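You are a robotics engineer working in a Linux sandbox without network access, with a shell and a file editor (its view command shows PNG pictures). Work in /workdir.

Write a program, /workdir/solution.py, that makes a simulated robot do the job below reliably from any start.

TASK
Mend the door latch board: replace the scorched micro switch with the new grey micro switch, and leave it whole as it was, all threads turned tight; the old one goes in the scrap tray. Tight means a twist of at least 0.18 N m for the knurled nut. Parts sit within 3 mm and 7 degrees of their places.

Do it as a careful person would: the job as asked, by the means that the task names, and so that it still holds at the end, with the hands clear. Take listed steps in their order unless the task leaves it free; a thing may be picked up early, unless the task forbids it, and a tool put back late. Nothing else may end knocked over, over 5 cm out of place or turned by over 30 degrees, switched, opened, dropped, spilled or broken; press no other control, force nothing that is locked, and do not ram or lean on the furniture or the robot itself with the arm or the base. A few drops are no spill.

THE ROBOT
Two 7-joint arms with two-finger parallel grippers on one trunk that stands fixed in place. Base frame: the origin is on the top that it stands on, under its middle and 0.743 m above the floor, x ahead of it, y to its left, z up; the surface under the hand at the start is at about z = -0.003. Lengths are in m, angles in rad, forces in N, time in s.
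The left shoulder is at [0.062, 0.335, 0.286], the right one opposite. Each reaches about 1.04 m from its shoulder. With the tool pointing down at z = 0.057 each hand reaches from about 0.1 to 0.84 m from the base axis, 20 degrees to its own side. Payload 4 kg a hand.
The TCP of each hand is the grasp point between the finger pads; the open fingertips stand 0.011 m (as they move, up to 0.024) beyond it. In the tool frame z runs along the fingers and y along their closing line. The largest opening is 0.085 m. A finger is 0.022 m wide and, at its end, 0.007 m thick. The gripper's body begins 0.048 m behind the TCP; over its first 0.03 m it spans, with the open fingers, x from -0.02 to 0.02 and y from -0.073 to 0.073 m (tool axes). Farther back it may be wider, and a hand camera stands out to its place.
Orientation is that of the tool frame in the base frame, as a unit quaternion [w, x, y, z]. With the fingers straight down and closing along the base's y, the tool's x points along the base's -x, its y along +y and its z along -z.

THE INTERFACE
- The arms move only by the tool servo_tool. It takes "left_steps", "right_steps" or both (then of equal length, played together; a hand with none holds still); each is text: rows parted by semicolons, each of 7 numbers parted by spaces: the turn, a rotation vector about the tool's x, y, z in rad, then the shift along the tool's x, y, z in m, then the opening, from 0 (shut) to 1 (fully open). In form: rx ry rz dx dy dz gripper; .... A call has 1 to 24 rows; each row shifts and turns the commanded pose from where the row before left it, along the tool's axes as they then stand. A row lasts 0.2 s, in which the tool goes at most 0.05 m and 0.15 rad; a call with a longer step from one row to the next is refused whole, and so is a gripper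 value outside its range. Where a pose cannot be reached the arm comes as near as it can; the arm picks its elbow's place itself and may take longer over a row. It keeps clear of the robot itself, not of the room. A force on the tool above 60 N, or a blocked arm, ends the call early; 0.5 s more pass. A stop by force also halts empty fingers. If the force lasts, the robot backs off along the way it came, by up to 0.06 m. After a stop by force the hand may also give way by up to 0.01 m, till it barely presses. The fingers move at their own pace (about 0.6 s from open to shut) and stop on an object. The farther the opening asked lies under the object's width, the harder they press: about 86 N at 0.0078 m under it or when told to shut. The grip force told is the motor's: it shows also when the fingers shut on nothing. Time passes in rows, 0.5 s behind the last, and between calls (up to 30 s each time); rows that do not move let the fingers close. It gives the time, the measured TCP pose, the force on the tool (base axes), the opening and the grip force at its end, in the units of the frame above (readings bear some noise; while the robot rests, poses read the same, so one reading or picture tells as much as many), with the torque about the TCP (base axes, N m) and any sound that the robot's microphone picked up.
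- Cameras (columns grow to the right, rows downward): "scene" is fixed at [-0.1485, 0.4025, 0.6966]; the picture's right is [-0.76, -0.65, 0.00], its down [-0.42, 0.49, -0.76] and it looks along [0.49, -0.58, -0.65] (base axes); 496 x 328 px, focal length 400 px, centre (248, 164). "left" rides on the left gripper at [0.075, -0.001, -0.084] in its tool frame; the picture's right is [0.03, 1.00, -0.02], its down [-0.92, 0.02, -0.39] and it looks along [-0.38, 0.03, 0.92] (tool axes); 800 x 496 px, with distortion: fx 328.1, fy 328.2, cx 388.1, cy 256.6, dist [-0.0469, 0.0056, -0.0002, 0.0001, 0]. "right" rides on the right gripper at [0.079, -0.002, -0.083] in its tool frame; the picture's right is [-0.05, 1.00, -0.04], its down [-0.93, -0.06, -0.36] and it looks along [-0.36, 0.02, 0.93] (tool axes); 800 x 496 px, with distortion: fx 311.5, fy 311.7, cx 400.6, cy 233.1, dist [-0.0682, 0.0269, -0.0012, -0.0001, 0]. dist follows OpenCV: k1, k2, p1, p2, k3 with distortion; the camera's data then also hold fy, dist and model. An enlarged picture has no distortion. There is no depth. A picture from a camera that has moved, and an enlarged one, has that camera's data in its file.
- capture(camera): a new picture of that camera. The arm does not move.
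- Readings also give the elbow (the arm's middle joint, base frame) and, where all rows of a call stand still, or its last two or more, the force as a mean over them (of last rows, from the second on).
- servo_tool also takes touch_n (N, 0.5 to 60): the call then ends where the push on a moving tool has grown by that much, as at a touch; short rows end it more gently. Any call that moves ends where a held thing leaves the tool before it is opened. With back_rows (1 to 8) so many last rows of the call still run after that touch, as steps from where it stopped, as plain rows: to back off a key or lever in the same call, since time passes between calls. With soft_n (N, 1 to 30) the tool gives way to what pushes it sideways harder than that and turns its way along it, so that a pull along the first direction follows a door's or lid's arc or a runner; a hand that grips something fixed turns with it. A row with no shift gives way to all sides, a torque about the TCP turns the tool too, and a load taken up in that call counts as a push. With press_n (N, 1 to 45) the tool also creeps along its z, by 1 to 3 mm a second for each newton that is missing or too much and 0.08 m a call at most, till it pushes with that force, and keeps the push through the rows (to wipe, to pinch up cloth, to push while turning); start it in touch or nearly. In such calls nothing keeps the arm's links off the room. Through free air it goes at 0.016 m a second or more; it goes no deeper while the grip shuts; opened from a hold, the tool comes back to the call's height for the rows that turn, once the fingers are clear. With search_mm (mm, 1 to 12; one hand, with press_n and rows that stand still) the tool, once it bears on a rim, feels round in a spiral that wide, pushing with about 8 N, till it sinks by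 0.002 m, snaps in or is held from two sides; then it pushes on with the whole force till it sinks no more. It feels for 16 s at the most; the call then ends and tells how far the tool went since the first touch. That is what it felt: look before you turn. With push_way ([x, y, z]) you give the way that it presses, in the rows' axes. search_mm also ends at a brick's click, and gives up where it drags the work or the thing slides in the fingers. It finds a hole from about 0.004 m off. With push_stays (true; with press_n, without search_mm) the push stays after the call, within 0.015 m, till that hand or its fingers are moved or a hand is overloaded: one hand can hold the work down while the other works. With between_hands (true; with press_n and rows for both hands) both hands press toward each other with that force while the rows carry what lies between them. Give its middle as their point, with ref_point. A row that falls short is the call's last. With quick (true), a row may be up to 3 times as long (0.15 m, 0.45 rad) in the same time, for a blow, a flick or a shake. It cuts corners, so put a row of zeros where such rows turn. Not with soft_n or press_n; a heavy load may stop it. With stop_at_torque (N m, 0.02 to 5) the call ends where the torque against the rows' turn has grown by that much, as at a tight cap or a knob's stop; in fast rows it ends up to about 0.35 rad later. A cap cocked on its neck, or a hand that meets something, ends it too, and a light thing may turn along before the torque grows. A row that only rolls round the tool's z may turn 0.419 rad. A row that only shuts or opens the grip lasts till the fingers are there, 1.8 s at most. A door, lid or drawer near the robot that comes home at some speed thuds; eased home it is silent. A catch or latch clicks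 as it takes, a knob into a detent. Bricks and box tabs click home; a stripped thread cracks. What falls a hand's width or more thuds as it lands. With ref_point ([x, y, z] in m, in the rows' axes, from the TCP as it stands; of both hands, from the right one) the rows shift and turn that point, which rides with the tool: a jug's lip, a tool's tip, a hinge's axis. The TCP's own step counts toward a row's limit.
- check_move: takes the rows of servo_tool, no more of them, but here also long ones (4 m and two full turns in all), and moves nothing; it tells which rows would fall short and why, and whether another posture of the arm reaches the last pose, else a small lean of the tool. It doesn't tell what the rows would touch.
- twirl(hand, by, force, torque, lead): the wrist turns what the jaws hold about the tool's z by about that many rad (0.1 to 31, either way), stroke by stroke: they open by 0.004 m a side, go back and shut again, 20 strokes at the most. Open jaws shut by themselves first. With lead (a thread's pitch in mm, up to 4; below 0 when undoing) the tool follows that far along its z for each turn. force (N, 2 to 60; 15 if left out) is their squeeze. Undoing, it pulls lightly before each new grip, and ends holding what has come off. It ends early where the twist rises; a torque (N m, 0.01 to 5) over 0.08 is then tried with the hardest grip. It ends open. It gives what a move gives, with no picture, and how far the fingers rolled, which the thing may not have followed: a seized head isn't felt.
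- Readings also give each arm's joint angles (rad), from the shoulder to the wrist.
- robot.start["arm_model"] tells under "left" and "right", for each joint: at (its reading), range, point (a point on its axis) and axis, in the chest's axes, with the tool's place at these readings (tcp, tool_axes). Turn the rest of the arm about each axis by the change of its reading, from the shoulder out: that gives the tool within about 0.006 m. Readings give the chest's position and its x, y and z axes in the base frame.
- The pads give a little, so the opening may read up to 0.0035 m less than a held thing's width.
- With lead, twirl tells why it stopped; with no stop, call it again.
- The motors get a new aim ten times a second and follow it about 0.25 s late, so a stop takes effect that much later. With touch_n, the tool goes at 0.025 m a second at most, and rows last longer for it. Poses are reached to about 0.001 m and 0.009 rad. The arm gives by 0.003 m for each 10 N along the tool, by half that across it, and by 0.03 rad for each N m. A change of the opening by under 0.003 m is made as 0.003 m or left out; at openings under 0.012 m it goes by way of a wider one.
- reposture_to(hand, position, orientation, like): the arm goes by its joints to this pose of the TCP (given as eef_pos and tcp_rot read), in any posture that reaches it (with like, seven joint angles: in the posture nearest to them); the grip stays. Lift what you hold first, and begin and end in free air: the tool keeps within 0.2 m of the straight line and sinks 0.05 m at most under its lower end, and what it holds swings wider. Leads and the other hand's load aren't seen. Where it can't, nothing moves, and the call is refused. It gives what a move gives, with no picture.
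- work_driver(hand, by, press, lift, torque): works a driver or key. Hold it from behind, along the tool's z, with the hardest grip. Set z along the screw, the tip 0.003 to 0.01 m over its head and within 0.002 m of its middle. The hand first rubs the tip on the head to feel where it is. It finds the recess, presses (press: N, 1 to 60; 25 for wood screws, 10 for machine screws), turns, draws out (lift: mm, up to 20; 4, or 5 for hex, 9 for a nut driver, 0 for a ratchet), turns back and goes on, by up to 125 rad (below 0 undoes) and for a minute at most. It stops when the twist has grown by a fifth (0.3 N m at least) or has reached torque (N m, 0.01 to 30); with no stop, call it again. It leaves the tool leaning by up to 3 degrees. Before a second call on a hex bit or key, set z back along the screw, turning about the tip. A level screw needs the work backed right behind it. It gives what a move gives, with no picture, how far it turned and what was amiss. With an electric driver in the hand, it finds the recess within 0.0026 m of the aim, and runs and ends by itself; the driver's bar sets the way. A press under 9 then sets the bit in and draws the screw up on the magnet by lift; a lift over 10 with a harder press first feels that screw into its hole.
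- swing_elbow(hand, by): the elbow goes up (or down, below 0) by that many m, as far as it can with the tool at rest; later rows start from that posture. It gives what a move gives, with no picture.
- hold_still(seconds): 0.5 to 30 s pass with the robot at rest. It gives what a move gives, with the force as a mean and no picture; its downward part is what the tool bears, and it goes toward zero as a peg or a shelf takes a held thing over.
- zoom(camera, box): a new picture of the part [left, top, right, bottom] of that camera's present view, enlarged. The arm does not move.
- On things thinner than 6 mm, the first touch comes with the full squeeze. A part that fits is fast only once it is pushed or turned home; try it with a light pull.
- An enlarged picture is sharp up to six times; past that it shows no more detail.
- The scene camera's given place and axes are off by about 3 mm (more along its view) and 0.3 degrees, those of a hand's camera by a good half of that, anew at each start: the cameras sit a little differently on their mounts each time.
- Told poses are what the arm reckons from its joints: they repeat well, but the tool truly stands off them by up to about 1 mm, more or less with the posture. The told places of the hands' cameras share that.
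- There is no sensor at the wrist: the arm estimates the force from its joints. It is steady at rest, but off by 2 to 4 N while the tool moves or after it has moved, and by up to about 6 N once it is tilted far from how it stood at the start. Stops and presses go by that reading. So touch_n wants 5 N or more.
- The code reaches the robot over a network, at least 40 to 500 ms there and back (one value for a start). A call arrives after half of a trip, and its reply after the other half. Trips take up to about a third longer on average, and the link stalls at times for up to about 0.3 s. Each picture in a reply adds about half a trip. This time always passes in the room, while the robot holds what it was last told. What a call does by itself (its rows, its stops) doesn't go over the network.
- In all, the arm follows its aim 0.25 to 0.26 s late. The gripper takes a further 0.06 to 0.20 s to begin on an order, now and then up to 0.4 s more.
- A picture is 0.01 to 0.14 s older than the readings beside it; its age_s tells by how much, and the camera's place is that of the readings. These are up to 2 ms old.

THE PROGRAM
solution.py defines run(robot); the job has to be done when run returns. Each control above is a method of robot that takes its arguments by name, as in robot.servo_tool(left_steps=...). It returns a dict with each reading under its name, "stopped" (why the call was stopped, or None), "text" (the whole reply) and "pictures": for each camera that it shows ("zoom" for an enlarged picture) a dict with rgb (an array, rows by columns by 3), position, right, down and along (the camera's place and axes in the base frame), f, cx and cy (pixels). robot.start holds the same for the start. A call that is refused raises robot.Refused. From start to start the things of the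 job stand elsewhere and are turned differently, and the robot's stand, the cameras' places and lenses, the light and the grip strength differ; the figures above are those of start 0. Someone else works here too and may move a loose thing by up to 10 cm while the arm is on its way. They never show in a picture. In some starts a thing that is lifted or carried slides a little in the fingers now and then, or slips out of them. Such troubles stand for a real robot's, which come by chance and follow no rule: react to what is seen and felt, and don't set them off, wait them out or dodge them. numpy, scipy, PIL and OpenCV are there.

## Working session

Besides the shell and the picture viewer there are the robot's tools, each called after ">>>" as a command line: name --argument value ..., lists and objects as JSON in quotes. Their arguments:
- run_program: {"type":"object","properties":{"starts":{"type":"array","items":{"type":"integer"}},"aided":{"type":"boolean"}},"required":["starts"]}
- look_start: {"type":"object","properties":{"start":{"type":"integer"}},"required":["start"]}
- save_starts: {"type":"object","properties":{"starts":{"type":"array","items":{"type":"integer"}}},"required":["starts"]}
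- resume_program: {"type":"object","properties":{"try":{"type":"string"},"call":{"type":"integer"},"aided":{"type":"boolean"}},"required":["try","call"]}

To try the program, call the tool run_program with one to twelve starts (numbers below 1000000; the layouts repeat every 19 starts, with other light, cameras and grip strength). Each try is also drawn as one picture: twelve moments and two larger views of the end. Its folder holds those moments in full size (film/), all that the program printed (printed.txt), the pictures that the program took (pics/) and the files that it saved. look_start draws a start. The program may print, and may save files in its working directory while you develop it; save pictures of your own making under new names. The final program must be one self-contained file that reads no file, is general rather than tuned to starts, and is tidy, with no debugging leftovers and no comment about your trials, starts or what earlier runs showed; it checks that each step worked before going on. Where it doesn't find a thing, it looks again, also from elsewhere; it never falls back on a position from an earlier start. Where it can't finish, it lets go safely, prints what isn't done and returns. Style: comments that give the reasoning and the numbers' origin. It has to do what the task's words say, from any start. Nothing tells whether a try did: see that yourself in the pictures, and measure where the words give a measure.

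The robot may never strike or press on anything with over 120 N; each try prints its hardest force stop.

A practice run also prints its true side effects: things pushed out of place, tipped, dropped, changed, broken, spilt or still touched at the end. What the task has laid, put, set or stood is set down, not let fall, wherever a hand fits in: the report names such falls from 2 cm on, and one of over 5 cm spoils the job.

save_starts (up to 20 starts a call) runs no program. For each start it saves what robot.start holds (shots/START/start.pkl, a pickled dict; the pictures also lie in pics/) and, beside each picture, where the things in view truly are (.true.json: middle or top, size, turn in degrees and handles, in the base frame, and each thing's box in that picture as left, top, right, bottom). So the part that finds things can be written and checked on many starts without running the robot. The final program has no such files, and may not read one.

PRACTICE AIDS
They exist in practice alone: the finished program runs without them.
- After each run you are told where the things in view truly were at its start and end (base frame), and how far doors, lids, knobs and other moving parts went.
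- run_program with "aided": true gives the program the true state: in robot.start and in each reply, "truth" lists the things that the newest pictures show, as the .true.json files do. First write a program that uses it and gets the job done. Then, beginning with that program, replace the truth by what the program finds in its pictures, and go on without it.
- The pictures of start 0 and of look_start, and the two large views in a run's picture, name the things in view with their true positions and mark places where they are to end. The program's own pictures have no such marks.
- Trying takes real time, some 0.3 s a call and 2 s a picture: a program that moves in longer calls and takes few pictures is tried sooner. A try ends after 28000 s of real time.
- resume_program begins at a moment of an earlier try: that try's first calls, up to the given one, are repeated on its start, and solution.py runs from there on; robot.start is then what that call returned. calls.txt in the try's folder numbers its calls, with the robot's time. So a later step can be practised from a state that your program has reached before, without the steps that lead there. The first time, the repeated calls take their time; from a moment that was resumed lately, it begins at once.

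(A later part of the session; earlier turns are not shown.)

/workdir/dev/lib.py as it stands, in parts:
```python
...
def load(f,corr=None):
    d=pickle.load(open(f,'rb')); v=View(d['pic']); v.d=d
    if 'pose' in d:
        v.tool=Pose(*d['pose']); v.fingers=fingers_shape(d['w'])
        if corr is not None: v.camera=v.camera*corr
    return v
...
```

```bash
cd /workdir && cat src/f_parts.py src/g_job.py
```

```text
# ------------------------------------------------------ the things of the job

class Thing:
    """A thing's outline, the box round it, and where it was last seen."""

    rests = [np.eye(3)]         # the ways in which it can lie
    passing = 0.5               # share of the outline that must lie on edges

    def __init__(self, name, shape, pose=None):
        self.name, self.shape, self.pose = name, shape, pose
        self.low, self.high = shape.samples[:, 0].min(0) * [1, 1, 0], shape.samples[:, 0].max(0)
        self.corners = np.array(list(itertools.product(*zip(self.low, self.high))))
        self.middle, self.size = (self.low + self.high) / 2, self.high - self.low

    def lying(self, axes, centre, ground):
        """Its pose when it lies at that height with these axes, its middle over `centre`."""
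        pose = Pose(centre - axes @ self.middle, axes)
        return pose.moved((ground - pose(self.corners)[:, 2].min()) * Z)

    def covers(self, point, margin):
        local = self.pose.inverse()([*point[:2], self.pose(self.middle)[2]])
        return bool(((local > self.low - margin) & (local < self.high + margin))[:2].all())

    def background(self, view):
        return view.mat

    def resembles(self, blob):
        """Seen aslant, a thing looks wider by up to its height."""
        height, short, long = np.sort(self.size)
        return (0.6 * long < blob.long < 1.15 * long + 1.2 * height
                and 0.55 * short < blob.short < 1.15 * short + 1.5 * height)


class Tray(Thing):
    def background(self, view):
        return (tint(view.blurred(1))[..., 0] < 0.5).astype(np.uint8)      # all that is not red


class Part(Thing):
    """A part of the board. `home` is its pose on the board, `lead_in` the length of the pins or
    studs that it goes over, and `grip` the tool's pose in its frame while it is held."""

    round = False

    def __init__(self, name, shape, board, home, lead_in):
        self.home, self.lead_in = Pose(np.multiply(home, shape.unit)), lead_in * shape.unit
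        self.grip = None
        super().__init__(name, shape, board.pose * self.home)

    def grasps(self, ground):
        """(tool pose, jaw, penalty) for the ways to take it, upright or leaning about the line
        on which the fingers close. A jaw is that line, its middle and the part's width there."""
        found = []
        for line, middle, width, penalty in self.jaws():
            jaw = line, np.multiply(middle, self.shape.unit), width * self.shape.unit
            if abs(self.pose.R[2] @ line) > 0.4:
                continue
            for side, lean in itertools.product((-1, 1), np.arange(-4, 5) * np.pi / 16):
                axes = pointing_down(heading(self.pose.R @ line) + side * np.pi / 2) @ turn(lean * Y)
                tips = self.pose(jaw[1]) + 3 * MM * axes[:, 2]
                # The pads' corners (5 mm round, 6 mm out) stay 1.5 mm off the ground.
                tips[2] = max(tips[2], ground + (6.5 + 6 * abs(np.sin(lean)) - 5 * np.cos(lean)) * MM)
                found.append((Pose(tips - tip_reach(jaw[2]) * axes[:, 2], axes), jaw,
                              penalty + (lean != 0) + 2 * abs(lean)))
        return found


class Switch(Part):
    rests = [turn(quarter * np.pi / 2 * Y) for quarter in range(4)] + [turn(-np.pi / 2 * X)]

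    def __init__(self, name, board, scale, seat):
        super().__init__(name, switch_shape(scale), board, (seat * SEAT_PITCH, 0, PLATE_TOP), 6.5)

    def jaws(self):
        """Taken toward the terminals, the pads do not press the plunger."""
        return [(X, (0, -4.5, 5), 15.7, 0), (Z, (0, -4.5, 5), 10.1, 0), (Y, (0, -4.4, 5), 36.4, 4)]

    def resembles(self, blob):
        return super().resembles(blob) and np.abs(tint(blob.colour)).max() < 0.8


class Bar(Part):
    def __init__(self, board, scale):
        super().__init__("keeper bar", bar_shape(scale), board, (0, 0, BAR_FOOT), STUD_TOP - BAR_FOOT)

    def jaws(self):
        return [(Y, (0, 0, 9.7), 7.9, 0)]


class Nut(Part):
    rests = [turn(quarter * np.pi / 2 * Y) for quarter in range(3)]
    round = True
    passing = 0.35              # its edges are dark on dark

    def __init__(self, name, board, scale, side):
        super().__init__(name, nut_shape(scale), board, (side * STUD_X, 0, NUT_FOOT + THREAD_LENGTH),
                         STUD_TOP - NUT_FOOT - THREAD_LENGTH)

    def jaws(self):
        level = unit(np.cross(self.pose.R[2], Z))
        upright = abs(self.pose.R[2, 2]) > 0.9
        lines = [turn(k * np.pi / 8 * Z) @ X for k in range(8)] if upright else [level]
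        return [(line, (0, 0, 10), 2 * NUT_RADIUS, 0) for line in lines]


# ----------------------------------------------------------------- the job

HOVER = 0.03        # from this far over a grasp the camera sees the whole part past the fingers
SLACK = 0.012       # how much wider than a part the fingers open
PITCH = 0.8 * MM    # the studs are M5
TWIST = 0.3         # N m, well over the 0.18 that is asked


class Job:
    def __init__(self, robot):
        self.robot = robot
        self.hand, self.idle = Hand(robot, "left"), Hand(robot, "right")
        self.room = self.hand.room = self.idle.room = Room(-0.003, [self.hand.shoulder, self.idle.shoulder])
        self.board, self.tray = None, Tray("scrap tray", tray_shape())
        self.parts, self.on_board, self.held = [], set(), None

    # -- looking

    def note_things(self):
        things = [self.board, self.tray, *(p for p in self.parts if p not in self.on_board)]
        self.room.update([(t.pose, t.low[:2], t.high[:2], t.size[2]) for t in things
                          if t is not None and t.pose is not None and t is not self.held])

    def look_down_on(self, point, height):
        """A whole picture with the camera about `height` over a point of the bench."""
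        hand, poses, penalties = self.hand, [], []
        for roll, rise, aside in itertools.product(
                np.arange(-2, 2.1, 0.5), (0, 0.1, 0.2), (0 * X, X, -X, Y, -Y)):
            axes = pointing_down(heading(point - hand.shoulder) + roll) @ turn(0.15 * Y)
            place = point + (height + rise) * Z + 0.08 * aside - axes @ hand.mount.p
            poses.append(hand.leaned(Pose([*place[:2], min(place[2], ALOFT)], axes)))
            penalties.append(5 * rise + 0.5 * norm(aside) + 2 * norm(turn_of(axes.T @ poses[-1].R)))
        if not self.held:
            hand.set_opening(WIDEST)
        hand.go_over(poses, penalties, 0, self.load())
        view = hand.capture()
        self.room.carve(view)
        self.note_things()
        return view

    def lookouts(self):
        """Points of the bench over which the board and its surroundings show."""
        return self.board.pose([(0.22, -0.03, 0), (0.08, 0.1, 0), (-0.1, 0.1, 0), (-0.28, 0, 0),
                                (0, -0.1, 0)])

    def find_board(self):
        hand, views, calibrated = self.hand, [], False
        # These places lie close to the robot; the lean lets the camera see far beyond them.
        for x, y, lean in ((0.3, 0.1, 0.25), (0.28, -0.1, 0.3), (0.42, 0, 0.4), (0.22, -0.14, 0.5)):
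            axes = pointing_down(heading([x, y, 0] - hand.shoulder)) @ turn(lean * Y)
            hand.go_over([Pose([x, y, ALOFT], axes)], [0], 0)
            calibrated = calibrated or hand.calibrate()
            views.append(hand.capture())
            self.room.carve(views[-1])
            found = [(0, None, 1)]
            for used in (views[-1:], views)[:len(views)]:
                masks = [view.mat for view in used]
                for blob in blobs(used, masks, np.array([0.35, 0, 0.012]), 0.04, self.room.feet):
                    if 0.16 < blob.long < 0.28 and 0.06 < blob.short < 0.13:
                        for flip, scale in itertools.product((0, np.pi), (0.94, 1.0, 1.07)):
                            pose = Pose(blob.centre, turn((blob.yaw + flip) * Z)) * Pose([0, -0.014, -0.015])
                            pose, grown, score = fit(board_shape(scale), pose, views, (12, 8, 6, 4, 3),
                                                     (15, 15, 2), (0, 0, 0.1), 0.04)
                            found.append((score, pose, scale * grown))
            score, pose, scale = best(found)
            log('board?', [round(f[0], 2) for f in found], calibrated)  #DEV
            if score > 0.58 and calibrated:
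                self.board = Thing("board", board_shape(scale), pose)
                return views
        raise Trouble("the latch board was not found")

    def measure_board(self, views, reaches):
        """Views from several places settle its height and its scale together."""
        board = self.board
        pose, grown, score = fit(board.shape, board.pose, views, reaches, (5, 5, 5), (0, 0, 0.03), 0.03)
        shown('board', views[-1], board_shape(board.shape.unit / MM * grown), pose, score, board.shape.unit / MM * grown * 180)  #DEV
        if score < 0.35:
            raise Trouble("the latch board could not be measured")
        self.board = Thing("board", board_shape(board.shape.unit / MM * grown), pose)

    def survey(self):
        for hand in (self.idle, self.hand):
            hand.draw_in()
        self.idle.stand_by()
        self.hand.get_ready()
        self.room.carve(View(self.robot.capture(camera="scene")["pictures"]["scene"]))
        views = self.find_board()
        for point in self.lookouts():
            with contextlib.suppress(Trouble):
                views.append(self.look_down_on(point, 0.46))
        self.measure_board(views, (8, 6, 4, 3, 3))
        close = []
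        for x in (-0.07, 0.07):
            views.append(self.look_down_on(self.board.pose([x, -0.01, 0]), 0.25))
            close.append(self.hand.zoom(self.board.pose(self.board.corners), 0.005))
        self.measure_board(close, (4, 3, 2, 1.5, 1, 1))
        board, scale = self.board, self.board.shape.unit / MM
        self.nuts = [Nut(f"{name} nut", board, scale, side) for name, side in (("first", -1), ("second", 1))]
        self.bar = Bar(board, scale)
        self.switches = [Switch("switch", board, scale, seat) for seat in (-1, 0, 1)]
        self.new = Switch("new switch", board, scale, 0)
        self.new.pose = None
        self.on_board = {*self.nuts, self.bar, *self.switches}
        self.parts = [*self.nuts, self.bar, *self.switches, self.new]
        for thing in (self.tray, self.new):
            self.find(thing, views)

    def candidates(self, thing, view):
        """Blobs of its size that are not some other known thing, the nearest first."""
        centre = np.array([*view.camera.p[:2], self.board.pose.p[2] + 0.7 * thing.size[2]])
        others = [t for t in (self.board, *self.parts) if t is not thing and t.pose is not None]
        found = blobs([view], [thing.background(view)], centre, 0.3 * thing.size[:2].min(), self.room.feet)
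        return sorted((b for b in found if thing.resembles(b) and not any(t.covers(b.centre, 0) for t in others)),
                      key=lambda blob: norm(blob.centre - centre))

    def recognise(self, thing, blob):
        """Tries the thing's outline, lying in each of its ways, on a close picture of the blob."""
        radius = thing.size.max() / 2
        view = self.hand.zoom(blob.centre, radius + 0.01)
        blur = max(MM, thing.shape.error)
        shifts = lattice(1.5 * blur, 6 * blur, 6 * blur, 0).reshape(-1, 3)
        starts = []
        for rest, quarter in itertools.product(thing.rests, range(4)):
            yaws = blob.yaw + quarter * np.pi / 2 + np.linspace(-8, 8, 9) * MM / radius
            poses = [thing.lying(turn(yaw * Z) @ rest, blob.centre, self.board.pose.p[2]) for yaw in yaws]
            starts.append(best(match(thing.shape, poses, shifts, view, blur)))
        fits = [fit(thing.shape, pose, [view], np.array([2, 1.5, 1, 0.7]) * blur / MM, (2, 2, 1), (0, 0, 0.1))
                for _, pose in sorted(starts, key=lambda pair: -pair[0])[:8]]
        pose, _, score = max(fits, key=lambda result: result[2])
        shown('recognise ' + thing.name, view, thing.shape, pose, score, [round(f[2], 2) for f in fits])  #DEV
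        if score > thing.passing:
            thing.pose = pose
            self.note_things()
        return score > thing.passing

    def find(self, thing, views=()):
        """Looks where the thing was, then from over the whole bench, and closely at each hint."""
        stops = [(self.board.pose(point), 0.46) for point in lattice(0.3, 0.3, 0, 0).reshape(-1, 3) - 0.2 * Y]
        stops[:0] = [(point, 0.46) for point in self.lookouts()]
        if thing.pose is not None:
            stops.insert(0, (thing.pose.p, 0.3))
        hints, visited = [b.centre for view in views for b in self.candidates(thing, view)], []
        while stops or hints:
            # The place that most views agree on comes first.
            hints.sort(key=lambda a, hints=tuple(hints): sum(norm(a - b) < 0.02 for b in hints))
            point, height = (hints[-1], 0.3) if hints else stops.pop(0)
            visited += hints[-1:]
            with contextlib.suppress(Trouble):
                for blob in self.candidates(thing, self.look_down_on(point, height))[:4]:
                    if norm(blob.centre - point) < 0.2 and self.recognise(thing, blob):
                        return
                    hints.append(blob.centre)
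            hints = [a for a in hints if all(norm(a - b) > 0.04 for b in visited)
                     and norm(a - self.board.pose.p) < 0.5 and len(visited) < 6]
        raise Trouble(f"the {thing.name} was not found")

    def sight(self, thing, tilt=0.0):
        """Measures a thing anew from where the hand is; false if it is no longer there."""
        view = self.hand.zoom(thing.pose(thing.corners), 6 * MM)
        reaches = np.array([3, 2, 1.5, 0.8, 0.3]) + 2 * thing.shape.error / MM
        pose, _, score = fit(thing.shape, thing.pose, [view], reaches, (2, 2, 1), (tilt, tilt, 0.1))
        shown('sight ' + thing.name, view, thing.shape, pose, score, (pose.p - thing.pose.p) / MM)  #DEV
        if score > thing.passing:
            thing.pose = Pose(pose.p, thing.pose.R) if isinstance(thing, Nut) and pose.R[2, 2] > 0.9 else pose
        return score > thing.passing

    def sight_board(self, part):
        """Measures the board from over a part's home, which cancels the arm's own error there."""
        board, scale = self.board, self.board.shape.unit / MM
        seats = [round(p.home.p[0] / board.shape.unit / SEAT_PITCH) for p in self.on_board if isinstance(p, Switch)]
        shape = board_shape(scale, seats, self.bar in self.on_board, nuts=False)
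        view = self.hand.zoom((board.pose * part.home)(part.corners), 0.035)
        pose, _, score = fit(shape, board.pose, [view], (2, 1.5, 1, 0.7), (1, 1, 0.3), (0, 0, 0.003))
        shown('board near ' + part.name, view, shape, pose, score, ((pose * part.home).p - (board.pose * part.home).p) / MM)  #DEV
        return pose if score > 0.3 else board.pose

    def sight_held(self):
        """Measures how the part sits between the pads: it can slide and pivot along them."""
        part, hand = self.held, self.hand
        if hand.width > self.held_width - 2 * MM:
            view = hand.zoom((hand.pose * part.grip.inverse())(part.corners), 8 * MM)
            start = view.tool * part.grip.inverse()
            for _ in range(2):
                pose, _, score = fit(part.shape, start, [view], (2, 1.5, 1, 0.7), (1.5, 0.5, 0.7),
                                     (0.01, 0.04, 0 if part.round else 0.01), axes=view.tool.R)
                shown('held ' + part.name, view, part.shape, pose, score, view.tool.R.T @ (pose.p - start.p) / MM, view.tool.R.T @ turn_of(pose.R @ start.R.T))  #DEV
                if score > part.passing - 0.1:
                    part.pose, part.grip = pose, pose.inverse() * view.tool
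                    return
                pivots = [start.turned(angle * view.tool.R[:, 1], view.tool(0.02 * Z))
                          for angle in np.linspace(-0.5, 0.5, 25)]
                shifts = lattice(1.5 * MM, 9 * MM, 0, 4.5 * MM).reshape(-1, 3) @ view.tool.R.T
                _, start = best(match(part.shape, pivots, shifts, view, MM))
            raise Trouble(f"the {part.name} sits badly in the fingers")
        self.held = None
        raise Trouble(f"the {part.name} slipped out of the fingers")

    def is_home(self, part):
        """Within half of what the task allows (3 mm and 7 degrees)."""
        distance, angle = part.pose.apart(self.board.pose * part.home)
        return distance < 2 * MM and (part.pose.R[2, 2] > 0.99 if part.round else angle < 0.08)

    # -- taking and putting

    def load(self):
        return self.held.size.max() / 2 if self.held else 0.0

    def close_on(self, part, jaw):
        """Shuts the fingers, which centres and squares the part between them."""
        hand, (line, middle, width) = self.hand, jaw
        hand.grip(width - 7 * MM)
        if abs(hand.width - width) > 3 * MM:
            raise Trouble(f"the fingers missed the {part.name}")
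        inside = hand.pose.inverse() * part.pose
        line, middle = inside.R @ line, inside(middle)
        inside = inside.turned(np.cross(line, Y) * np.sign(line[1]), middle).moved(-middle[1] * Y)
        part.grip, self.held, self.held_width = inside.inverse(), part, hand.width

    def lift(self):
        part, hand = self.held, self.hand
        if part in self.on_board and hand.feel(hand.aim.moved((part.lead_in + 3 * MM) * Z), 20):
            raise Trouble(f"the {part.name} does not lift off")
        self.on_board.discard(part)
        hand.move(hand.aim.moved(0.02 * Z), 0.01)
        self.note_things()
        self.sight_held()

    def let_go(self):
        self.hand.grip(self.hand.width + SLACK)
        self.held = None
        self.hand.move(self.hand.leaned(self.hand.aim.moved(HOVER * Z)), 0.01)

    def take(self, part):
        hand = self.hand
        for _ in range(3):
            ground = part.pose(part.corners)[:, 2].min()
            poses, jaws, penalties = zip(*part.grasps(ground))
            leaned = [hand.leaned(pose) for pose in poses]
            penalties = np.add(penalties, [100 * a.apart(b)[1] ** 2 for a, b in zip(poses, leaned)])
            hand.set_opening(max(jaw[2] for jaw in jaws) + SLACK)
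            index = hand.go_over(leaned, penalties, HOVER)
            grip = part.pose.inverse() * leaned[index]
            if self.sight(part):
                break
            self.on_board.discard(part)
            self.find(part)
        else:
            raise Trouble(f"the {part.name} is never where it was seen")
        hand.set_opening(jaws[index][2] + SLACK)
        hand.move((part.pose * grip).moved(0.014 * Z))
        if hand.feel(part.pose * grip) and hand.pose.apart(part.pose * grip)[0] > 3 * MM:
            raise Trouble(f"the fingers met something over the {part.name}")
        self.close_on(part, jaws[index])
        self.lift()

    def set_down(self, place, lead_in=0.0):
        """Lowers the held part until it bears, and lets go only if it has come all the way."""
        part, hand = self.held, self.hand
        goal = hand.leaned(place * part.grip)
        sag = place(part.corners)[:, 2].min() - (goal * part.grip.inverse())(part.corners)[:, 2].min()
        goal = goal.moved(sag * Z)
        for _ in range(2 if lead_in else 1):            # the second go trims the aim
            hand.move(goal.moved((lead_in + 5 * MM) * Z), 0.015)
        hand.feel(goal.moved(-6 * MM * Z), step=2 * MM)
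        log('set down', (hand.pose.p - goal.p) / MM)  #DEV
        if lead_in and hand.pose.p[2] > goal.p[2] + 2 * MM:
            hand.servo(np.zeros((3, 6)), press_n=12, search_mm=3, push_way=(-hand.aim.R[2]).tolist())
            log('searched', (hand.pose.p - goal.p) / MM)  #DEV
        if hand.pose.p[2] > goal.p[2] + (2 if lead_in else 4) * MM:
            raise Trouble(f"the {part.name} does not go down")
        pose = hand.pose * part.grip.inverse()
        part.pose = Pose([*pose.p[:2], place.p[2]], place.R)
        self.let_go()

    def park(self):
        """Sets the held part down on bare mat, near its home and with room for the fingers."""
        part, room = self.held, self.room
        home = self.board.pose * part.home
        spots = room.ground[::2, ::2].reshape(-1, 3)
        spots = spots[norm(spots - home.p) < 0.35]
        axis = part.middle + np.linspace(-0.5, 0.5, 9)[:, None] * part.size * (part.size == part.size.max())
        places, penalties = [], []
        for angle in np.arange(-6, 6) * np.pi / 6:
            axes = turn(angle * Z) @ (self.level(part) if part.round else home.R)
            space = room.lookup(room.spare_ground, spots[:, None] + (axis - part.middle) @ axes.T).min(1)
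            costs = 5 * norm(spots - home.p) + 100 * np.maximum(0.045 - space, 0) + 0.1 * abs(angle)
            for index in np.argsort(costs)[:25]:
                if space[index] > 0.02:
                    places.append(part.lying(axes, spots[index], self.board.pose.p[2]))
                    penalties.append(costs[index])
        if not places:
            raise Trouble(f"there is no room to set the {part.name} down")
        index = self.hand.go_over([place * part.grip for place in places], penalties, 0.015, self.load())
        self.sight_held()
        self.set_down(places[index])
        self.note_things()
        if not self.sight(part):
            self.find(part)

    def level(self, part):
        return turn(part.pose.yaw * Z)

    def fit_in(self, part):
        """Brings a part to its home on the board."""
        self.take(part)
        spins = [Pose(R=turn(k * np.pi / 8 * Z)) for k in range(16 if part.round else 1)]
        poses = [self.board.pose * part.home * spin * part.grip for spin in spins]
        log('fit_in costs', self.hand.costs(poses, self.load()).min(), poses[0].R[2, 2])  #DEV
        if not part.round and (self.hand.costs(poses, self.load()).min() > 3 or poses[0].R[2, 2] > -0.95):
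            self.park()
            self.take(part)
            poses = [self.board.pose * part.home * spin * part.grip for spin in spins]
        index = self.hand.go_over(poses, np.zeros(len(poses)), part.lead_in + 0.025, self.load())
        board = self.sight_board(part)
        self.sight_held()
        self.set_down(board * part.home * spins[index], part.lead_in)
        self.on_board.add(part)
        if not (self.sight(part, tilt=0 if part.round else 0.03) and self.is_home(part)):
            raise Trouble(f"the {part.name} does not sit in its place")

    def scrap(self, part):
        self.take(part)
        tray = self.tray
        for _ in range(3):
            places = [part.lying(turn(k * np.pi / 6 * Z), 0 * Z, 4 * MM) for k in range(12)]
            poses = [tray.pose * place * part.grip for place in places]
            index = self.hand.go_over([self.hand.leaned(pose) for pose in poses], np.zeros(12), 0.08, self.load())
            if self.sight(tray):
                self.sight_held()
                self.set_down(tray.pose * places[index])
                self.sight(part)
                return
            self.find(tray)
        raise Trouble("the scrap tray is never where it was seen")

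    # -- the nuts

    def nut_tool(self, nut, yaw):
        """The tool round a nut on its stud, with the fingertips 1.5 mm over the bar's rib."""
        height = self.board.pose.p[2] + RIB_TOP * nut.shape.unit + 1.5 * MM + tip_reach(nut.size[0])
        return Pose([*nut.pose.p[:2], height], pointing_down(yaw))

    def over_nut(self, nut):
        """Goes over a nut, finds how far the hand can turn there, and centres on the nut as seen
        from both ends of that stroke. Gives the yaws of the two ends."""
        hand = self.hand
        yaws = heading(nut.pose.p - hand.shoulder) + np.arange(-24, 25) * 0.1
        gaps = hand.gaps([self.nut_tool(nut, yaw) for yaw in yaws])
        for margin in np.arange(0.016, -0.1, -0.002):
            runs, _ = ndimage.label(gaps > margin)
            free = yaws[runs == np.bincount(runs, minlength=2)[1:].argmax() + 1]
            if len(free) > 12:
                break
        middle = free.mean()
        hand.set_opening(nut.size[0] + SLACK)
        hand.go_over([self.nut_tool(nut, middle)], [0], 0.02)
        ends = []
        for end in (free[0], free[-1]):
            while abs(end - middle) > 0.3 and not hand.can_follow(
                    [self.nut_tool(nut, yaw) for yaw in np.linspace(middle, end, 12)]):
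                end -= 0.15 * np.sign(end - middle)
            ends.append(end)
        log('stroke', margin, free[[0, -1]], ends, (gaps[::3] / MM).astype(int))  #DEV
        views = []
        for yaw in (middle + min(ends[1] - middle, 1.2), middle + max(ends[0] - middle, -1.2)):
            self.roll_to(nut, yaw, 0.02)
            views.append(hand.zoom(nut.pose(nut.corners), 8 * MM))
        fits = [fit(nut.shape, nut.pose.moved(rise * MM * Z), views, (2.5, 2, 1.5, 1, 0.7), (2, 2, 2), (0, 0, 0))
                for rise in (0, 2)]
        pose, _, score = max(fits, key=lambda result: result[2])
        shown('on stud ' + nut.name, views[-1], nut.shape, pose, score, (self.board.pose.inverse()(pose.p) - nut.home.p) / MM)  #DEV
        if score < nut.passing:
            raise Trouble(f"the {nut.name} is not on its stud")
        nut.pose = pose
        return ends

    def roll_to(self, nut, yaw, height=0.0):
        hand = self.hand
        goal = self.nut_tool(nut, yaw).moved(height * Z)
        stopped = hand.roll(hand.polar(goal)[3] - hand.polar(hand.aim)[3])
        if stopped:
            raise Trouble(stopped)
        hand.move(goal, 0.005)

    def undo(self, nut):
        hand = self.hand
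        thread = THREAD_LENGTH * nut.shape.unit
        nut.pose = (self.board.pose * nut.home).moved(-thread * Z)
        first, last = self.over_nut(nut)
        rise = (last - first) / (2 * np.pi) * PITCH
        for stroke in range(1, int(2 * thread / rise)):
            self.roll_to(nut, first)
            hand.grip(0)
            stopped = hand.roll(last - first, rise)
            if stopped or abs(hand.width - nut.size[0]) > 3 * MM:
                raise Trouble(stopped or f"the fingers lost the {nut.name}")
            if stroke * rise > thread + 0.3 * MM:
                # On a nut that is still fast the arm gives instead, with a pull of about 9 N.
                before = hand.pose.p[2]
                hand.servo([[0, 0, 0, 0, 0, -3 * MM], [0] * 6])
                if hand.pose.p[2] - before > 2 * MM:
                    break
                hand.servo([[0, 0, 0, 0, 0, 3 * MM]])
            hand.grip(nut.size[0] + 0.008)
        else:
            raise Trouble(f"the {nut.name} does not come off")
        height = (self.board.pose * nut.home).p[2] + hand.pose.p[2] - before
        nut.pose = Pose([*nut.pose.p[:2], height], nut.pose.R)
        nut.grip, self.held, self.held_width = nut.pose.inverse() * hand.pose, nut, hand.width
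        self.lift()
        self.park()

    def scorched(self):
        """The darkest of the three switches: the others are of a bright colour."""
        self.look_down_on(self.board.pose.p, 0.25)
        view = self.hand.zoom([switch.pose(switch.corners) for switch in self.switches], 0.01)
        face = lattice(MM, 5 * MM, 10 * MM, 0).reshape(-1, 3) + self.new.high[2] * Z
        light = [np.median(view.read(view.rgb, switch.pose(face)).max(1)) for switch in self.switches]
        log('light', light)  #DEV
        return self.switches[int(np.argmin(light))]

    def work(self):
        self.survey()
        for nut in self.nuts:
            self.undo(nut)
        self.take(self.bar)
        self.park()
        old = self.scorched()
        old.name, self.new.home = "scorched switch", old.home
        self.scrap(old)
        for part in (self.new, self.bar, self.nuts[0]):
            self.fit_in(part)
        self.over_nut(self.nuts[0])
        self.roll_to(self.nuts[0], self.hand.aim.yaw)


def run(robot):
    Job(robot).work()
```

View /workdir/start0/pics/000_scene.png

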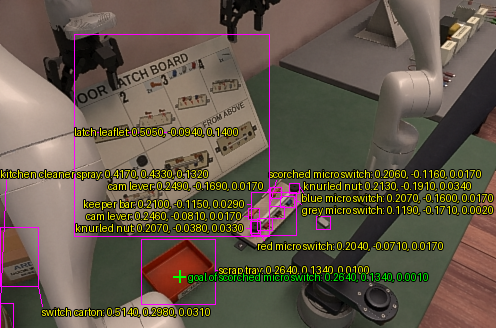

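```bash
cd /workdir && ls runs && ls runs/011* | head -40 && cat dev/summ.py dev/lib.py && python3 -c "
import json
for t in json.load(open('shots/0/pics/000_scene.true.json')) if False else []: print(t)
" ; ls shots/0 shots/0/pics; nproc
```

```text
003_start0
004_start3
005_start3
006_start3
007_start3
008_start3
009_start15
009_start4
009_start5
009_start6
009_start7
009_start8
010_start3
011_start3
011_start5
011_start7
012_start5
013_start7
014_start7
015_start7
016_start7
runs/011_start3:
calls.txt
film
film.png
log.txt
o027_board.jpg
o035_board.jpg
o039_recognise_scrap_tray.jpg
o043_recognise_new_switch.jpg
o053_on_stud_first_nut.jpg
o106_held_first_nut.jpg
o110_held_first_nut.jpg
o115_sight_first_nut.jpg
o125_on_stud_second_nut.jpg
o178_held_second_nut.jpg
o182_held_second_nut.jpg
o187_sight_second_nut.jpg
o190_sight_keeper_bar.jpg
o196_held_keeper_bar.jpg
o199_held_keeper_bar.jpg
o204_sight_keeper_bar.jpg
o211_sight_scorched_switch.jpg
o217_held_scorched_switch.jpg
o221_sight_scrap_tray.jpg
o222_held_scorched_switch.jpg
o227_sight_scorched_switch.jpg
o230_sight_new_switch.jpg
o234_recognise_new_switch.jpg
o238_sight_new_switch.jpg
o243_held_new_switch.jpg
o246_board_near_new_switch.jpg
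o247_held_new_switch.jpg
o253_sight_new_switch.jpg
o256_sight_keeper_bar.jpg
o261_held_keeper_bar.jpg
o264_board_near_keeper_bar.jpg
o265_held_keeper_bar.jpg
o271_sight_keeper_bar.jpg
o274_sight_first_nut.jpg
o279_held_first_nut.jpg
import json,os,sys,numpy as np
def things(s):
    seen={}
    for c in ['scene','left','right']:
        for t in json.load(open(f'/workdir/shots/{s}/pics/000_{c}.true.json'))['things']:
            k=(t['name'],tuple(t.get('centre',t.get('top'))))
            seen.setdefault(k,t)
    return list(seen.values())
if __name__=='__main__':
  for s in sorted(map(int,os.listdir('shots')),key=lambda s:(s%19,s)):
    T={t['name']:t for t in things(s)}
    f=lambda n:('%6.3f %6.3f %4d'%(*T[n]['centre'][:2],T[n]['yaw'])+(' t%d'%T[n]['tilt'] if T[n]['tilt'] else '') if n in T else '       -          ')
    b=T.get('keeper bar'); sc=T.get('scorched micro switch')
    print('%2d %3d'%(s%19,s),'bar',f('keeper bar'),b['size'][0] if b else '','grey',f('grey micro switch'),'tray',f('scrap tray'),'leaf',f('latch leaflet'),'%.3f'%np.linalg.norm(np.subtract(b['centre'],sc['centre'])[:2]) if b and sc else '')
import glob,pickle,json,time,sys
for _f in sorted(glob.glob('/workdir/src/*.py')): exec(compile(open(_f).read(),_f,'exec'))
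np.set_printoptions(precision=4,suppress=True,linewidth=160)
def montage(ims,cols,w,name='/workdir/dev/m.png'):
    ims=[cv2.resize(np.clip(i,0,255).astype('u1'),(w,int(w*0.625)),interpolation=cv2.INTER_AREA) for i in ims]
    while len(ims)%cols: ims.append(ims[0]*0)
    cv2.imwrite(name,np.vstack([np.hstack(ims[k:k+cols]) for k in range(0,len(ims),cols)])[...,::-1])
def load(f,corr=None):
    d=pickle.load(open(f,'rb')); v=View(d['pic']); v.d=d
    if 'pose' in d:
        v.tool=Pose(*d['pose']); v.fingers=fingers_shape(d['w'])
        if corr is not None: v.camera=v.camera*corr
    return v
def overlay(v,shape,pose,crop=True):
    im=(255*(v.rgb/255)**0.7).astype('u1'); P,n,_=v.outline(shape,pose); u=v.project(P)
    k=1
    if crop and len(u):
        c=(u.min(0)+u.max(0))/2; h=max((u.max(0)-u.min(0))/[1.6,1])*0.65; k=250/h
        im=cv2.warpAffine(im,np.array([[k,0,400-k*c[0]],[0,k,250-k*c[1]]]),(800,500)); u=(u-c)*k+[400,250]
    for x in u: cv2.circle(im,tuple(np.round(x*8).astype(int)),14,(255,0,255),-1,cv2.LINE_AA,3)
    return im
shots/0:
pics
start.pkl

shots/0/pics:
000_left.json
000_left.png
000_left.true.json
000_right.json
000_right.png
000_right.true.json
000_scene.json
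000_scene.png
000_scene.true.json
2
```

```bash
cd /workdir && sed -n '1,200p' runs/011_start3/log.txt | cut -c1-210 | awk 'NR>=40 && NR<=62 || NR>=88 && NR<=112' ; tail -45 runs/011_start3/log.txt | cut -c1-220
```

```text
    on stud first nut score 0.76 [0.255 -0.082 0.025] [0.78 0.5 -4.9] ERR [-0.8 -0.2 0.5] yaw -83.6/-84.0 tilt 0.0/0
54 t102 servo l 4 0.43  [255 -81.5 81] F [0.4 -0.8 -0.9] Tz -0.02 w 0.0376 0.0 q3,7 [-1.41 1.42] el [0.42 0.18 0.45] 
55 t104 servo l 6 0.43  [255 -82.1 60.5] F [0 -2.5 1.1] Tz -0.01 w 0.0376 0.0 q3,7 [-1.37 1.4] el [0.42 0.18 0.44] 
56 t106 servo l 2 0.00  [255.1 -82 60.7] F [0.5 -2 1.6] Tz -0.04 w 0.026 58.0 q3,7 [-1.37 1.4] el [0.42 0.18 0.44] 
57 t110 servo l 13 0.00  [255.8 -81.9 61.4] F [-0.5 1.3 4.9] Tz -0.06 w 0.0256 58.8 q3,7 [0.89 -1.68] el [0.03 0.02 0.57] 
58 t112 servo l 2 0.39  [255.7 -82.5 60.4] F [-0.1 0.2 0.9] Tz -0.11 w 0.0332 0.1 q3,7 [0.88 -1.68] el [0.03 0.02 0.57] 
59 t116 servo l 12 0.39  [256.2 -82.4 60.4] F [0.1 -1.4 0.4] Tz -0.12 w 0.0332 0.1 q3,7 [-1.12 1.52] el [0.38 0.17 0.51] 
60 t118 servo l 2 0.39  [255.4 -82.2 60.1] F [0.2 -1.1 1.3] Tz -0.09 w 0.0332 0.1 q3,7 [-1.12 1.52] el [0.38 0.17 0.51] 
61 t120 servo l 2 0.00  [255.5 -82.1 61] F [0.5 -0.9 2.1] Tz -0.12 w 0.0252 58.8 q3,7 [-1.12 1.52] el [0.38 0.17 0.51] 
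62 t124 servo l 13 0.00  [255.6 -82.2 61.5] F [-0.6 2.2 1.6] Tz -0.14 w 0.0252 58.6 q3,7 [1.08 -1.56] el [0 -0 0.54] 
63 t126 servo l 2 0.39  [255.8 -82.2 60.6] F [0.5 -1.2 0.7] Tz -0.14 w 0.0336 0.1 q3,7 [1.08 -1.56] el [0 -0 0.54] 
64 t131 servo l 12 0.39  [255.6 -82.1 60.7] F [-0.1 -1.2 -0.7] Tz -0.07 w 0.0336 0.1 q3,7 [-0.99 1.6] el [0.35 0.16 0.54] 
65 t132 servo l 2 0.39  [255.6 -82.3 60.5] F [-0.5 -1.1 -0.7] Tz -0.06 w 0.0336 0.1 q3,7 [-0.99 1.6] el [0.35 0.16 0.54] 
66 t134 servo l 2 0.00  [255.7 -82.1 60.5] F [-0.3 -0.2 -0.2] Tz -0.05 w 0.026 58.8 q3,7 [-0.99 1.6] el [0.35 0.16 0.54] 
67 t138 servo l 13 0.00  [255.8 -82.2 61.1] F [0.4 1.4 0.6] Tz -0.11 w 0.026 58.8 q3,7 [1.08 -1.55] el [0 -0 0.54] 
68 t140 servo l 2 0.39  [255.7 -82.2 61.1] F [0.1 0 0.7] Tz -0.14 w 0.0336 0.0 q3,7 [1.08 -1.55] el [0 -0 0.54] 
69 t145 servo l 13 0.39  [256.1 -82.2 60.8] F [0.9 -0.8 0.1] Tz -0.17 w 0.0336 0.1 q3,7 [-1.07 1.55] el [0.37 0.17 0.52] 
70 t146 servo l 2 0.39  [256.2 -82.2 60.8] F [0.3 -1.7 1] Tz -0.11 w 0.0336 0.0 q3,7 [-1.07 1.56] el [0.37 0.17 0.52] 
71 t148 servo l 2 0.00  [256.1 -82.3 60.8] F [0.3 -2.4 1.5] Tz -0.13 w 0.0256 59.0 q3,7 [-1.07 1.56] el [0.37 0.17 0.52] 
72 t152 servo l 13 0.00  [255.5 -82.8 61.2] F [0 1.3 2.8] Tz -0.04 w 0.0256 58.6 q3,7 [1.03 -1.59] el [0.01 0 0.55] 
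73 t154 servo l 2 0.39  [255.5 -82.7 60.2] F [-0.2 0 1.5] Tz -0.09 w 0.0332 0.1 q3,7 [1.03 -1.59] el [0.01 0 0.55] 
74 t159 servo l 12 0.39  [255.1 -81.9 59.7] F [0 -1.3 1.1] Tz -0.12 w 0.0332 0.0 q3,7 [-1.09 1.54] el [0.37 0.17 0.52] 
75 t161 servo l 2 0.39  [255.3 -81.6 60.7] F [-0.4 -0.3 0.8] Tz -0.16 w 0.0332 0.1 q3,7 [-1.09 1.54] el [0.37 0.17 0.52] 
101 t234 servo l 2 0.00  [255 -82 60.2] F [0.3 -1.3 0.2] Tz 0.0 w 0.0252 58.5 q3,7 [-1.03 1.58] el [0.36 0.17 0.53] 
102 t238 servo l 13 0.00  [255.5 -82.2 60.8] F [0.3 -0.6 0.5] Tz -0.18 w 0.0252 58.3 q3,7 [1.02 -1.59] el [0.01 0 0.55] 
103 t240 servo l 2 0.00  [255.3 -82.2 63.6] F [-0.3 -2.9 -0.8] Tz -0.27 w 0.0252 59.0 q3,7 [1.02 -1.6] el [0.01 0.01 0.55] 
104 t241 servo l 3 0.00 {'touch_n': 20} [255.2 -82.5 72.1] F [-0.6 -1.6 0.2] Tz -0.22 w 0.0252 58.2 q3,7 [1.03 -1.61] el [0.01 0.01 0.55] 
105 t243 servo l 4 0.00  [255.2 -82.5 92.3] F [1.4 -0.9 -0.3] Tz -0.18 w 0.0252 58.5 q3,7 [1.06 -1.64] el [0.01 0.02 0.57] 
    held first nut score 0.88 [0.255 -0.083 0.061] [-1.2 0.13 0.12] [-0 -0 -0] ERR [-0.3 -0.3 -0.5] yaw -83.6/148.0 tilt 0.2/0
107 t247 swing l 1  {'by': 0.2} [255.3 -82.3 92.3] F [-0.1 -0.8 0.8] Tz -0.05 w 0.0252 58.9 q3,7 [0.19 -2.25] el [0.14 0.1 0.63] 
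    go_over 100 300 cost 0.6329 gap [0.052] route gap 0.04 top 0.102 [0.422 -1.329 0.038 1.546 0.002 0.002]
109 t251 servo l 14 0.00  [160.6 -79.9 37.1] F [-0.5 -0.7 1.4] Tz -0.05 w 0.0252 58.6 q3,7 [-0.06 -1.62] el [0.14 0.08 0.61] 
    held first nut score 0.88 [0.159 -0.08 0.007] [0.03 0.03 -0.04] [-0 -0 0] ERR [-0.9 -0.3 -0.7] yaw -143.8/88.0 tilt 0.4/0
111 t253 servo l 2 0.00  [160.7 -79.7 27.9] F [1.5 -1.5 1.4] Tz -0.1 w 0.0252 59.0 q3,7 [-0.06 -1.62] el [0.14 0.07 0.61] 
112 t256 servo l 6 0.00 {'touch_n': 8} [160.7 -80.1 22.1] F [-0.1 -0.6 0.1] Tz -0.15 w 0.0252 58.7 q3,7 [-0.06 -1.62] el [0.14 0.07 0.61] ['TOUCH']
    set down [-0.354 -0.318 -0.502]
113 t257 servo l 2 0.43  [160.8 -80.1 22.1] F [0 -0.7 -0.1] Tz -0.15 w 0.0368 0.0 q3,7 [-0.06 -1.62] el [0.14 0.07 0.61] 
114 t259 servo l 5 0.43  [161.6 -79.7 51.9] F [-0.4 -1.1 0.3] Tz -0.08 w 0.0368 0.1 q3,7 [-0.06 -1.61] el [0.14 0.09 0.62] 
    sight first nut score 0.87 [0.16 -0.08 -0.008] [0.15 0.26 0.61] ERR [-1.2 -0 0.7] yaw -143.6/88.0 tilt 0.0/0
    go_over 0 1 cost 0.07741 gap [0.035] route gap 0.035 top 0.102 [0.62 -1.219 0.081 0 0 -0]
117 t265 servo l 16 0.43  [274 -251.2 80.5] F [0.2 -2.7 1] Tz -0.13 w 0.0368 0.1 q3,7 [-0.41 -0.22] el [0.24 0.03 0.52] 
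    stroke 0.016 [-3.619 1.181] [-3.619 1.181] [34 34 34 34 34 34 34 34 34 34 34 34 34 34 34 34 34]
120 t268 servo l 4 0.43  [273.7 -251.4 81.4] F [0.2 -2 1.7] Tz -0.04 w 0.0368 0.0 q3,7 [0.51 -0.93] el [0.11 -0.02 0.52] 
121 t269 servo l 2 0.43  [273.8 -251.4 81.1] F [0.1 -1.4 0.8] Tz -0.09 w 0.0368 0.1 q3,7 [0.51 -0.93] el [0.11 -0.02 0.52] 
123 t272 servo l 7 0.43  [274.8 -251.8 80.8] F [-0.2 -1.9 1.5] Tz -0.2 w 0.0368 0.1 q3,7 [-1.14 0.66] el [0.34 0.05 0.44] 
124 t274 servo l 2 0.43  [274 -252 80.5] F [-0.2 -0.8 0.7] Tz -0.21 w 0.0368 0.1 q3,7 [-1.14 0.66] el [0.34 0.05 0.44] 
    on stud second nut score 0.84 [0.274 -0.253 0.026] [0.58 0.45 -3.6] ERR [0.1 0.5 0.8] yaw -83.6/12.0 tilt 0.0/0
126 t277 servo l 4 0.43  [273.4 -252 80.7] F [0.3 -1.2 -0.4] Tz -0.02 w 0.0368 0.1 q3,7 [-1.31 1.81] el [0.35 0.05 0.41] 
260 t569 servo l 4 0.01  [359.3 -319.4 43.9] F [0.1 -2.2 0.1] Tz -0.16 w 0.0084 58.6 q3,7 [-0.15 0.81] el [0.24 -0.03 0.4] 
    held keeper bar score 0.75 [0.359 -0.319 0.012] [0.02 0.14 -0.25] [0 0.01 -0] ERR [-0.1 0.7 0.4] yaw -113.7/-114.0 tilt 0.3/0
    fit_in costs 0 -1
    go_over 0 1 cost 0.01419 gap [0.035] route gap 0.035 top 0.102 [0.537 -1.181 0.092 -0.281 0.002 0.006]
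263 t574 servo l 11 0.01  [263.5 -166.8 92] F [0.7 -2 0.9] Tz -0.01 w 0.0084 58.8 q3,7 [-0.05 0.25] el [0.18 0.07 0.59] 
    board near keeper bar score 0.55 [0.264 -0.166 -0.008] [-0.14 0.5 0.19] 
    held keeper bar score 0.86 [0.263 -0.166 0.06] [-0.32 0.05 0.63] [-0.01 -0.01 0] ERR [-1.1 0.4 -1] yaw -84.0/-84.0 tilt 1.2/1
266 t577 servo l 3 0.01  [263.1 -166.5 72.5] F [0.3 -0.8 1.2] Tz -0.14 w 0.0084 58.5 q3,7 [-0.05 0.24] el [0.18 0.06 0.58] 
267 t578 servo l 2 0.01  [263.3 -166.6 72.7] F [0.3 -0.8 1.2] Tz -0.13 w 0.0084 59.0 q3,7 [-0.05 0.24] el [0.18 0.06 0.58] 
268 t582 servo l 14 0.01 {'touch_n': 8} [264.2 -167.8 51.2] F [-0.3 -1.7 0.5] Tz -0.18 w 0.0084 58.2 q3,7 [-0.05 0.24] el [0.19 0.05 0.57] ['TOUCH']
    set down [0.313 -1.476 -0.005]
269 t584 servo l 2 0.24  [264.1 -166.2 50.8] F [0.3 -1.1 -0.8] Tz -0.12 w 0.02 0.1 q3,7 [-0.04 0.23] el [0.19 0.05 0.57] 
270 t586 servo l 5 0.24  [264.5 -166.7 81.1] F [-0.1 -2.1 0.5] Tz -0.15 w 0.02 0.0 q3,7 [-0.05 0.23] el [0.18 0.06 0.59] 
    sight keeper bar score 0.85 [0.264 -0.166 0.019] [-0.37 1.4 0.15] ERR [-0 0.7 -0.6] yaw -83.8/-84.0 tilt 0.9/0
    go_over 112 144 cost 0.02481 gap [0.03] route gap 0.04 top 0.102 [0.422 -1.332 0.054 -0.389 0 -0]
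273 t590 servo l 9 0.43  [159.7 -79.9 53.3] F [-1 -3 1] Tz -0.15 w 0.038 0.0 q3,7 [-0.13 0.26] el [0.15 0.1 0.62] 
    sight first nut score 0.88 [0.16 -0.079 -0.008] [0.42 0.56 -0.13] ERR [-0.8 0.5 0.6] yaw -143.6/88.0 tilt 0.0/0
275 t592 servo l 2 0.43  [160.6 -79.5 37.5] F [0.8 -2.1 2.7] Tz -0.11 w 0.038 0.2 q3,7 [-0.12 0.25] el [0.15 0.08 0.62] 
276 t594 servo l 5 0.43 {'touch_n': 8} [160.5 -79.9 23.1] F [0 -1.4 1.5] Tz -0.09 w 0.038 0.0 q3,7 [-0.11 0.25] el [0.15 0.07 0.61] 
277 t596 servo l 2 0.21  [160.6 -79.9 23.4] F [0.1 -1.3 1.6] Tz -0.08 w 0.0256 46.3 q3,7 [-0.11 0.25] el [0.15 0.07 0.61] 
278 t598 servo l 4 0.21  [160.3 -80 44] F [1.3 -2.2 0.6] Tz -0.03 w 0.0256 46.1 q3,7 [-0.13 0.25] el [0.15 0.09 0.62] 
    held first nut score 0.91 [0.16 -0.08 0.012] [0.06 0.04 0.56] [-0 -0 -0] ERR [0 0.5 -0.3] yaw -143.6/88.0 tilt 0.3/0
    fit_in costs 0 -1
    go_over 14 16 cost 0.01359 gap [0.035] route gap 0.035 top 0.102 [0.455 -1.129 0.092 -0.331 0.002 -0.002]
281 t601 servo l 8 0.21  [254.2 -80.9 92.1] F [0.6 -1.8 2] Tz -0.18 w 0.0256 46.6 q3,7 [-0.07 0.28] el [0.18 0.12 0.63] 
    board near first nut score 0.67 [0.264 -0.167 -0.008] [-0.06 0.1 0.22] 
    held first nut score 0.96 [0.254 -0.081 0.06] [-0.1 0.03 0.17] [-0 0 -0] ERR [-0.4 0.4 -0.1] yaw -128.7/103.0 tilt 0.3/0
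284 t605 servo l 3 0.21  [254.9 -81.8 72.4] F [1.1 -0.9 1.7] Tz -0.14 w 0.0256 46.4 q3,7 [-0.06 0.27] el [0.18 0.11 0.62] 
285 t606 servo l 2 0.21  [254.9 -81.8 72.5] F [1.1 -0.9 1.7] Tz -0.15 w 0.0256 46.9 q3,7 [-0.06 0.27] el [0.18 0.11 0.62] 
286 t609 servo l 9 0.21 {'touch_n': 8} [255.4 -82.1 61.7] F [1.5 -2.5 1.6] Tz -0.12 w 0.0256 45.2 q3,7 [-0.06 0.27] el [0.19 0.1 0.62] ['TOUCH']
    set down [0.83 -0.351 -0.437]
287 t611 servo l 2 0.44  [254.7 -81.7 61.7] F [0.3 -1.9 2] Tz -0.16 w 0.0372 0.1 q3,7 [-0.06 0.27] el [0.18 0.1 0.62] 
288 t613 servo l 5 0.44  [254 -81.9 91.6] F [-1 -2.2 0.3] Tz 0.01 w 0.0372 0.1 q3,7 [-0.07 0.27] el [0.18 0.12 0.63] 
    sight first nut score 0.85 [0.255 -0.081 0.03] [-0.37 0.18 -0.52] ERR [-0.9 0.5 -0.9] yaw -129.0/101.0 tilt 0.0/0
    go_over 0 1 cost 0.01681 gap [0.035] route gap 0.035 top 0.102 [0.455 -1.128 0.081 -0 0 -0]
291 t616 servo l 6 0.43  [255.2 -81.3 80] F [-0.2 -1.1 1.5] Tz -0.02 w 0.0372 0.0 q3,7 [0 0.02] el [0.17 0.11 0.63] 
    stroke 0.016 [-3.528 1.272] [-3.528 1.272] [34 34 34 34 34 34 34 34 34 34 34 34 34 34 34 34 34]
294 t619 servo l 4 0.43  [254.8 -81.8 80] F [0.9 0.6 0.5] Tz -0.06 w 0.0372 0.1 q3,7 [0.93 -0.5] el [0.03 0.03 0.58] 
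295 t620 servo l 2 0.43  [255.2 -81.6 80.1] F [0.9 0.6 0.7] Tz -0.06 w 0.0372 0.1 q3,7 [0.93 -0.5] el [0.03 0.03 0.58] 
297 t624 servo l 6 0.43  [256.1 -81.9 80.7] F [1.6 -1.3 1.2] Tz -0.02 w 0.0372 0.0 q3,7 [-0.78 0.6] el [0.3 0.16 0.59] 
298 t625 servo l 2 0.43  [255.7 -81.9 80.7] F [1.5 -1.2 1.2] Tz -0.02 w 0.0372 0.0 q3,7 [-0.77 0.59] el [0.3 0.16 0.59] 
    on stud first nut score 0.79 [0.255 -0.082 0.031] [0.77 0.62 0.75] ERR [-0.7 -0.1 0.1] yaw -129.0/101.0 tilt 0.0/0
300 t627 servo l 1 0.43  [255.7 -81.8 80.6] F [1.6 -1.2 1.2] Tz -0.02 w 0.0372 0.0 q3,7 [-0.77 0.59] el [0.3 0.16 0.59] 
301 t629 servo l 6 0.43  [255 -82.1 60.4] F [0.3 -1.4 1.8] Tz -0.03 w 0.0372 0.0 q3,7 [-0.74 0.57] el [0.3 0.15 0.58] 
    cpu 11.02
```

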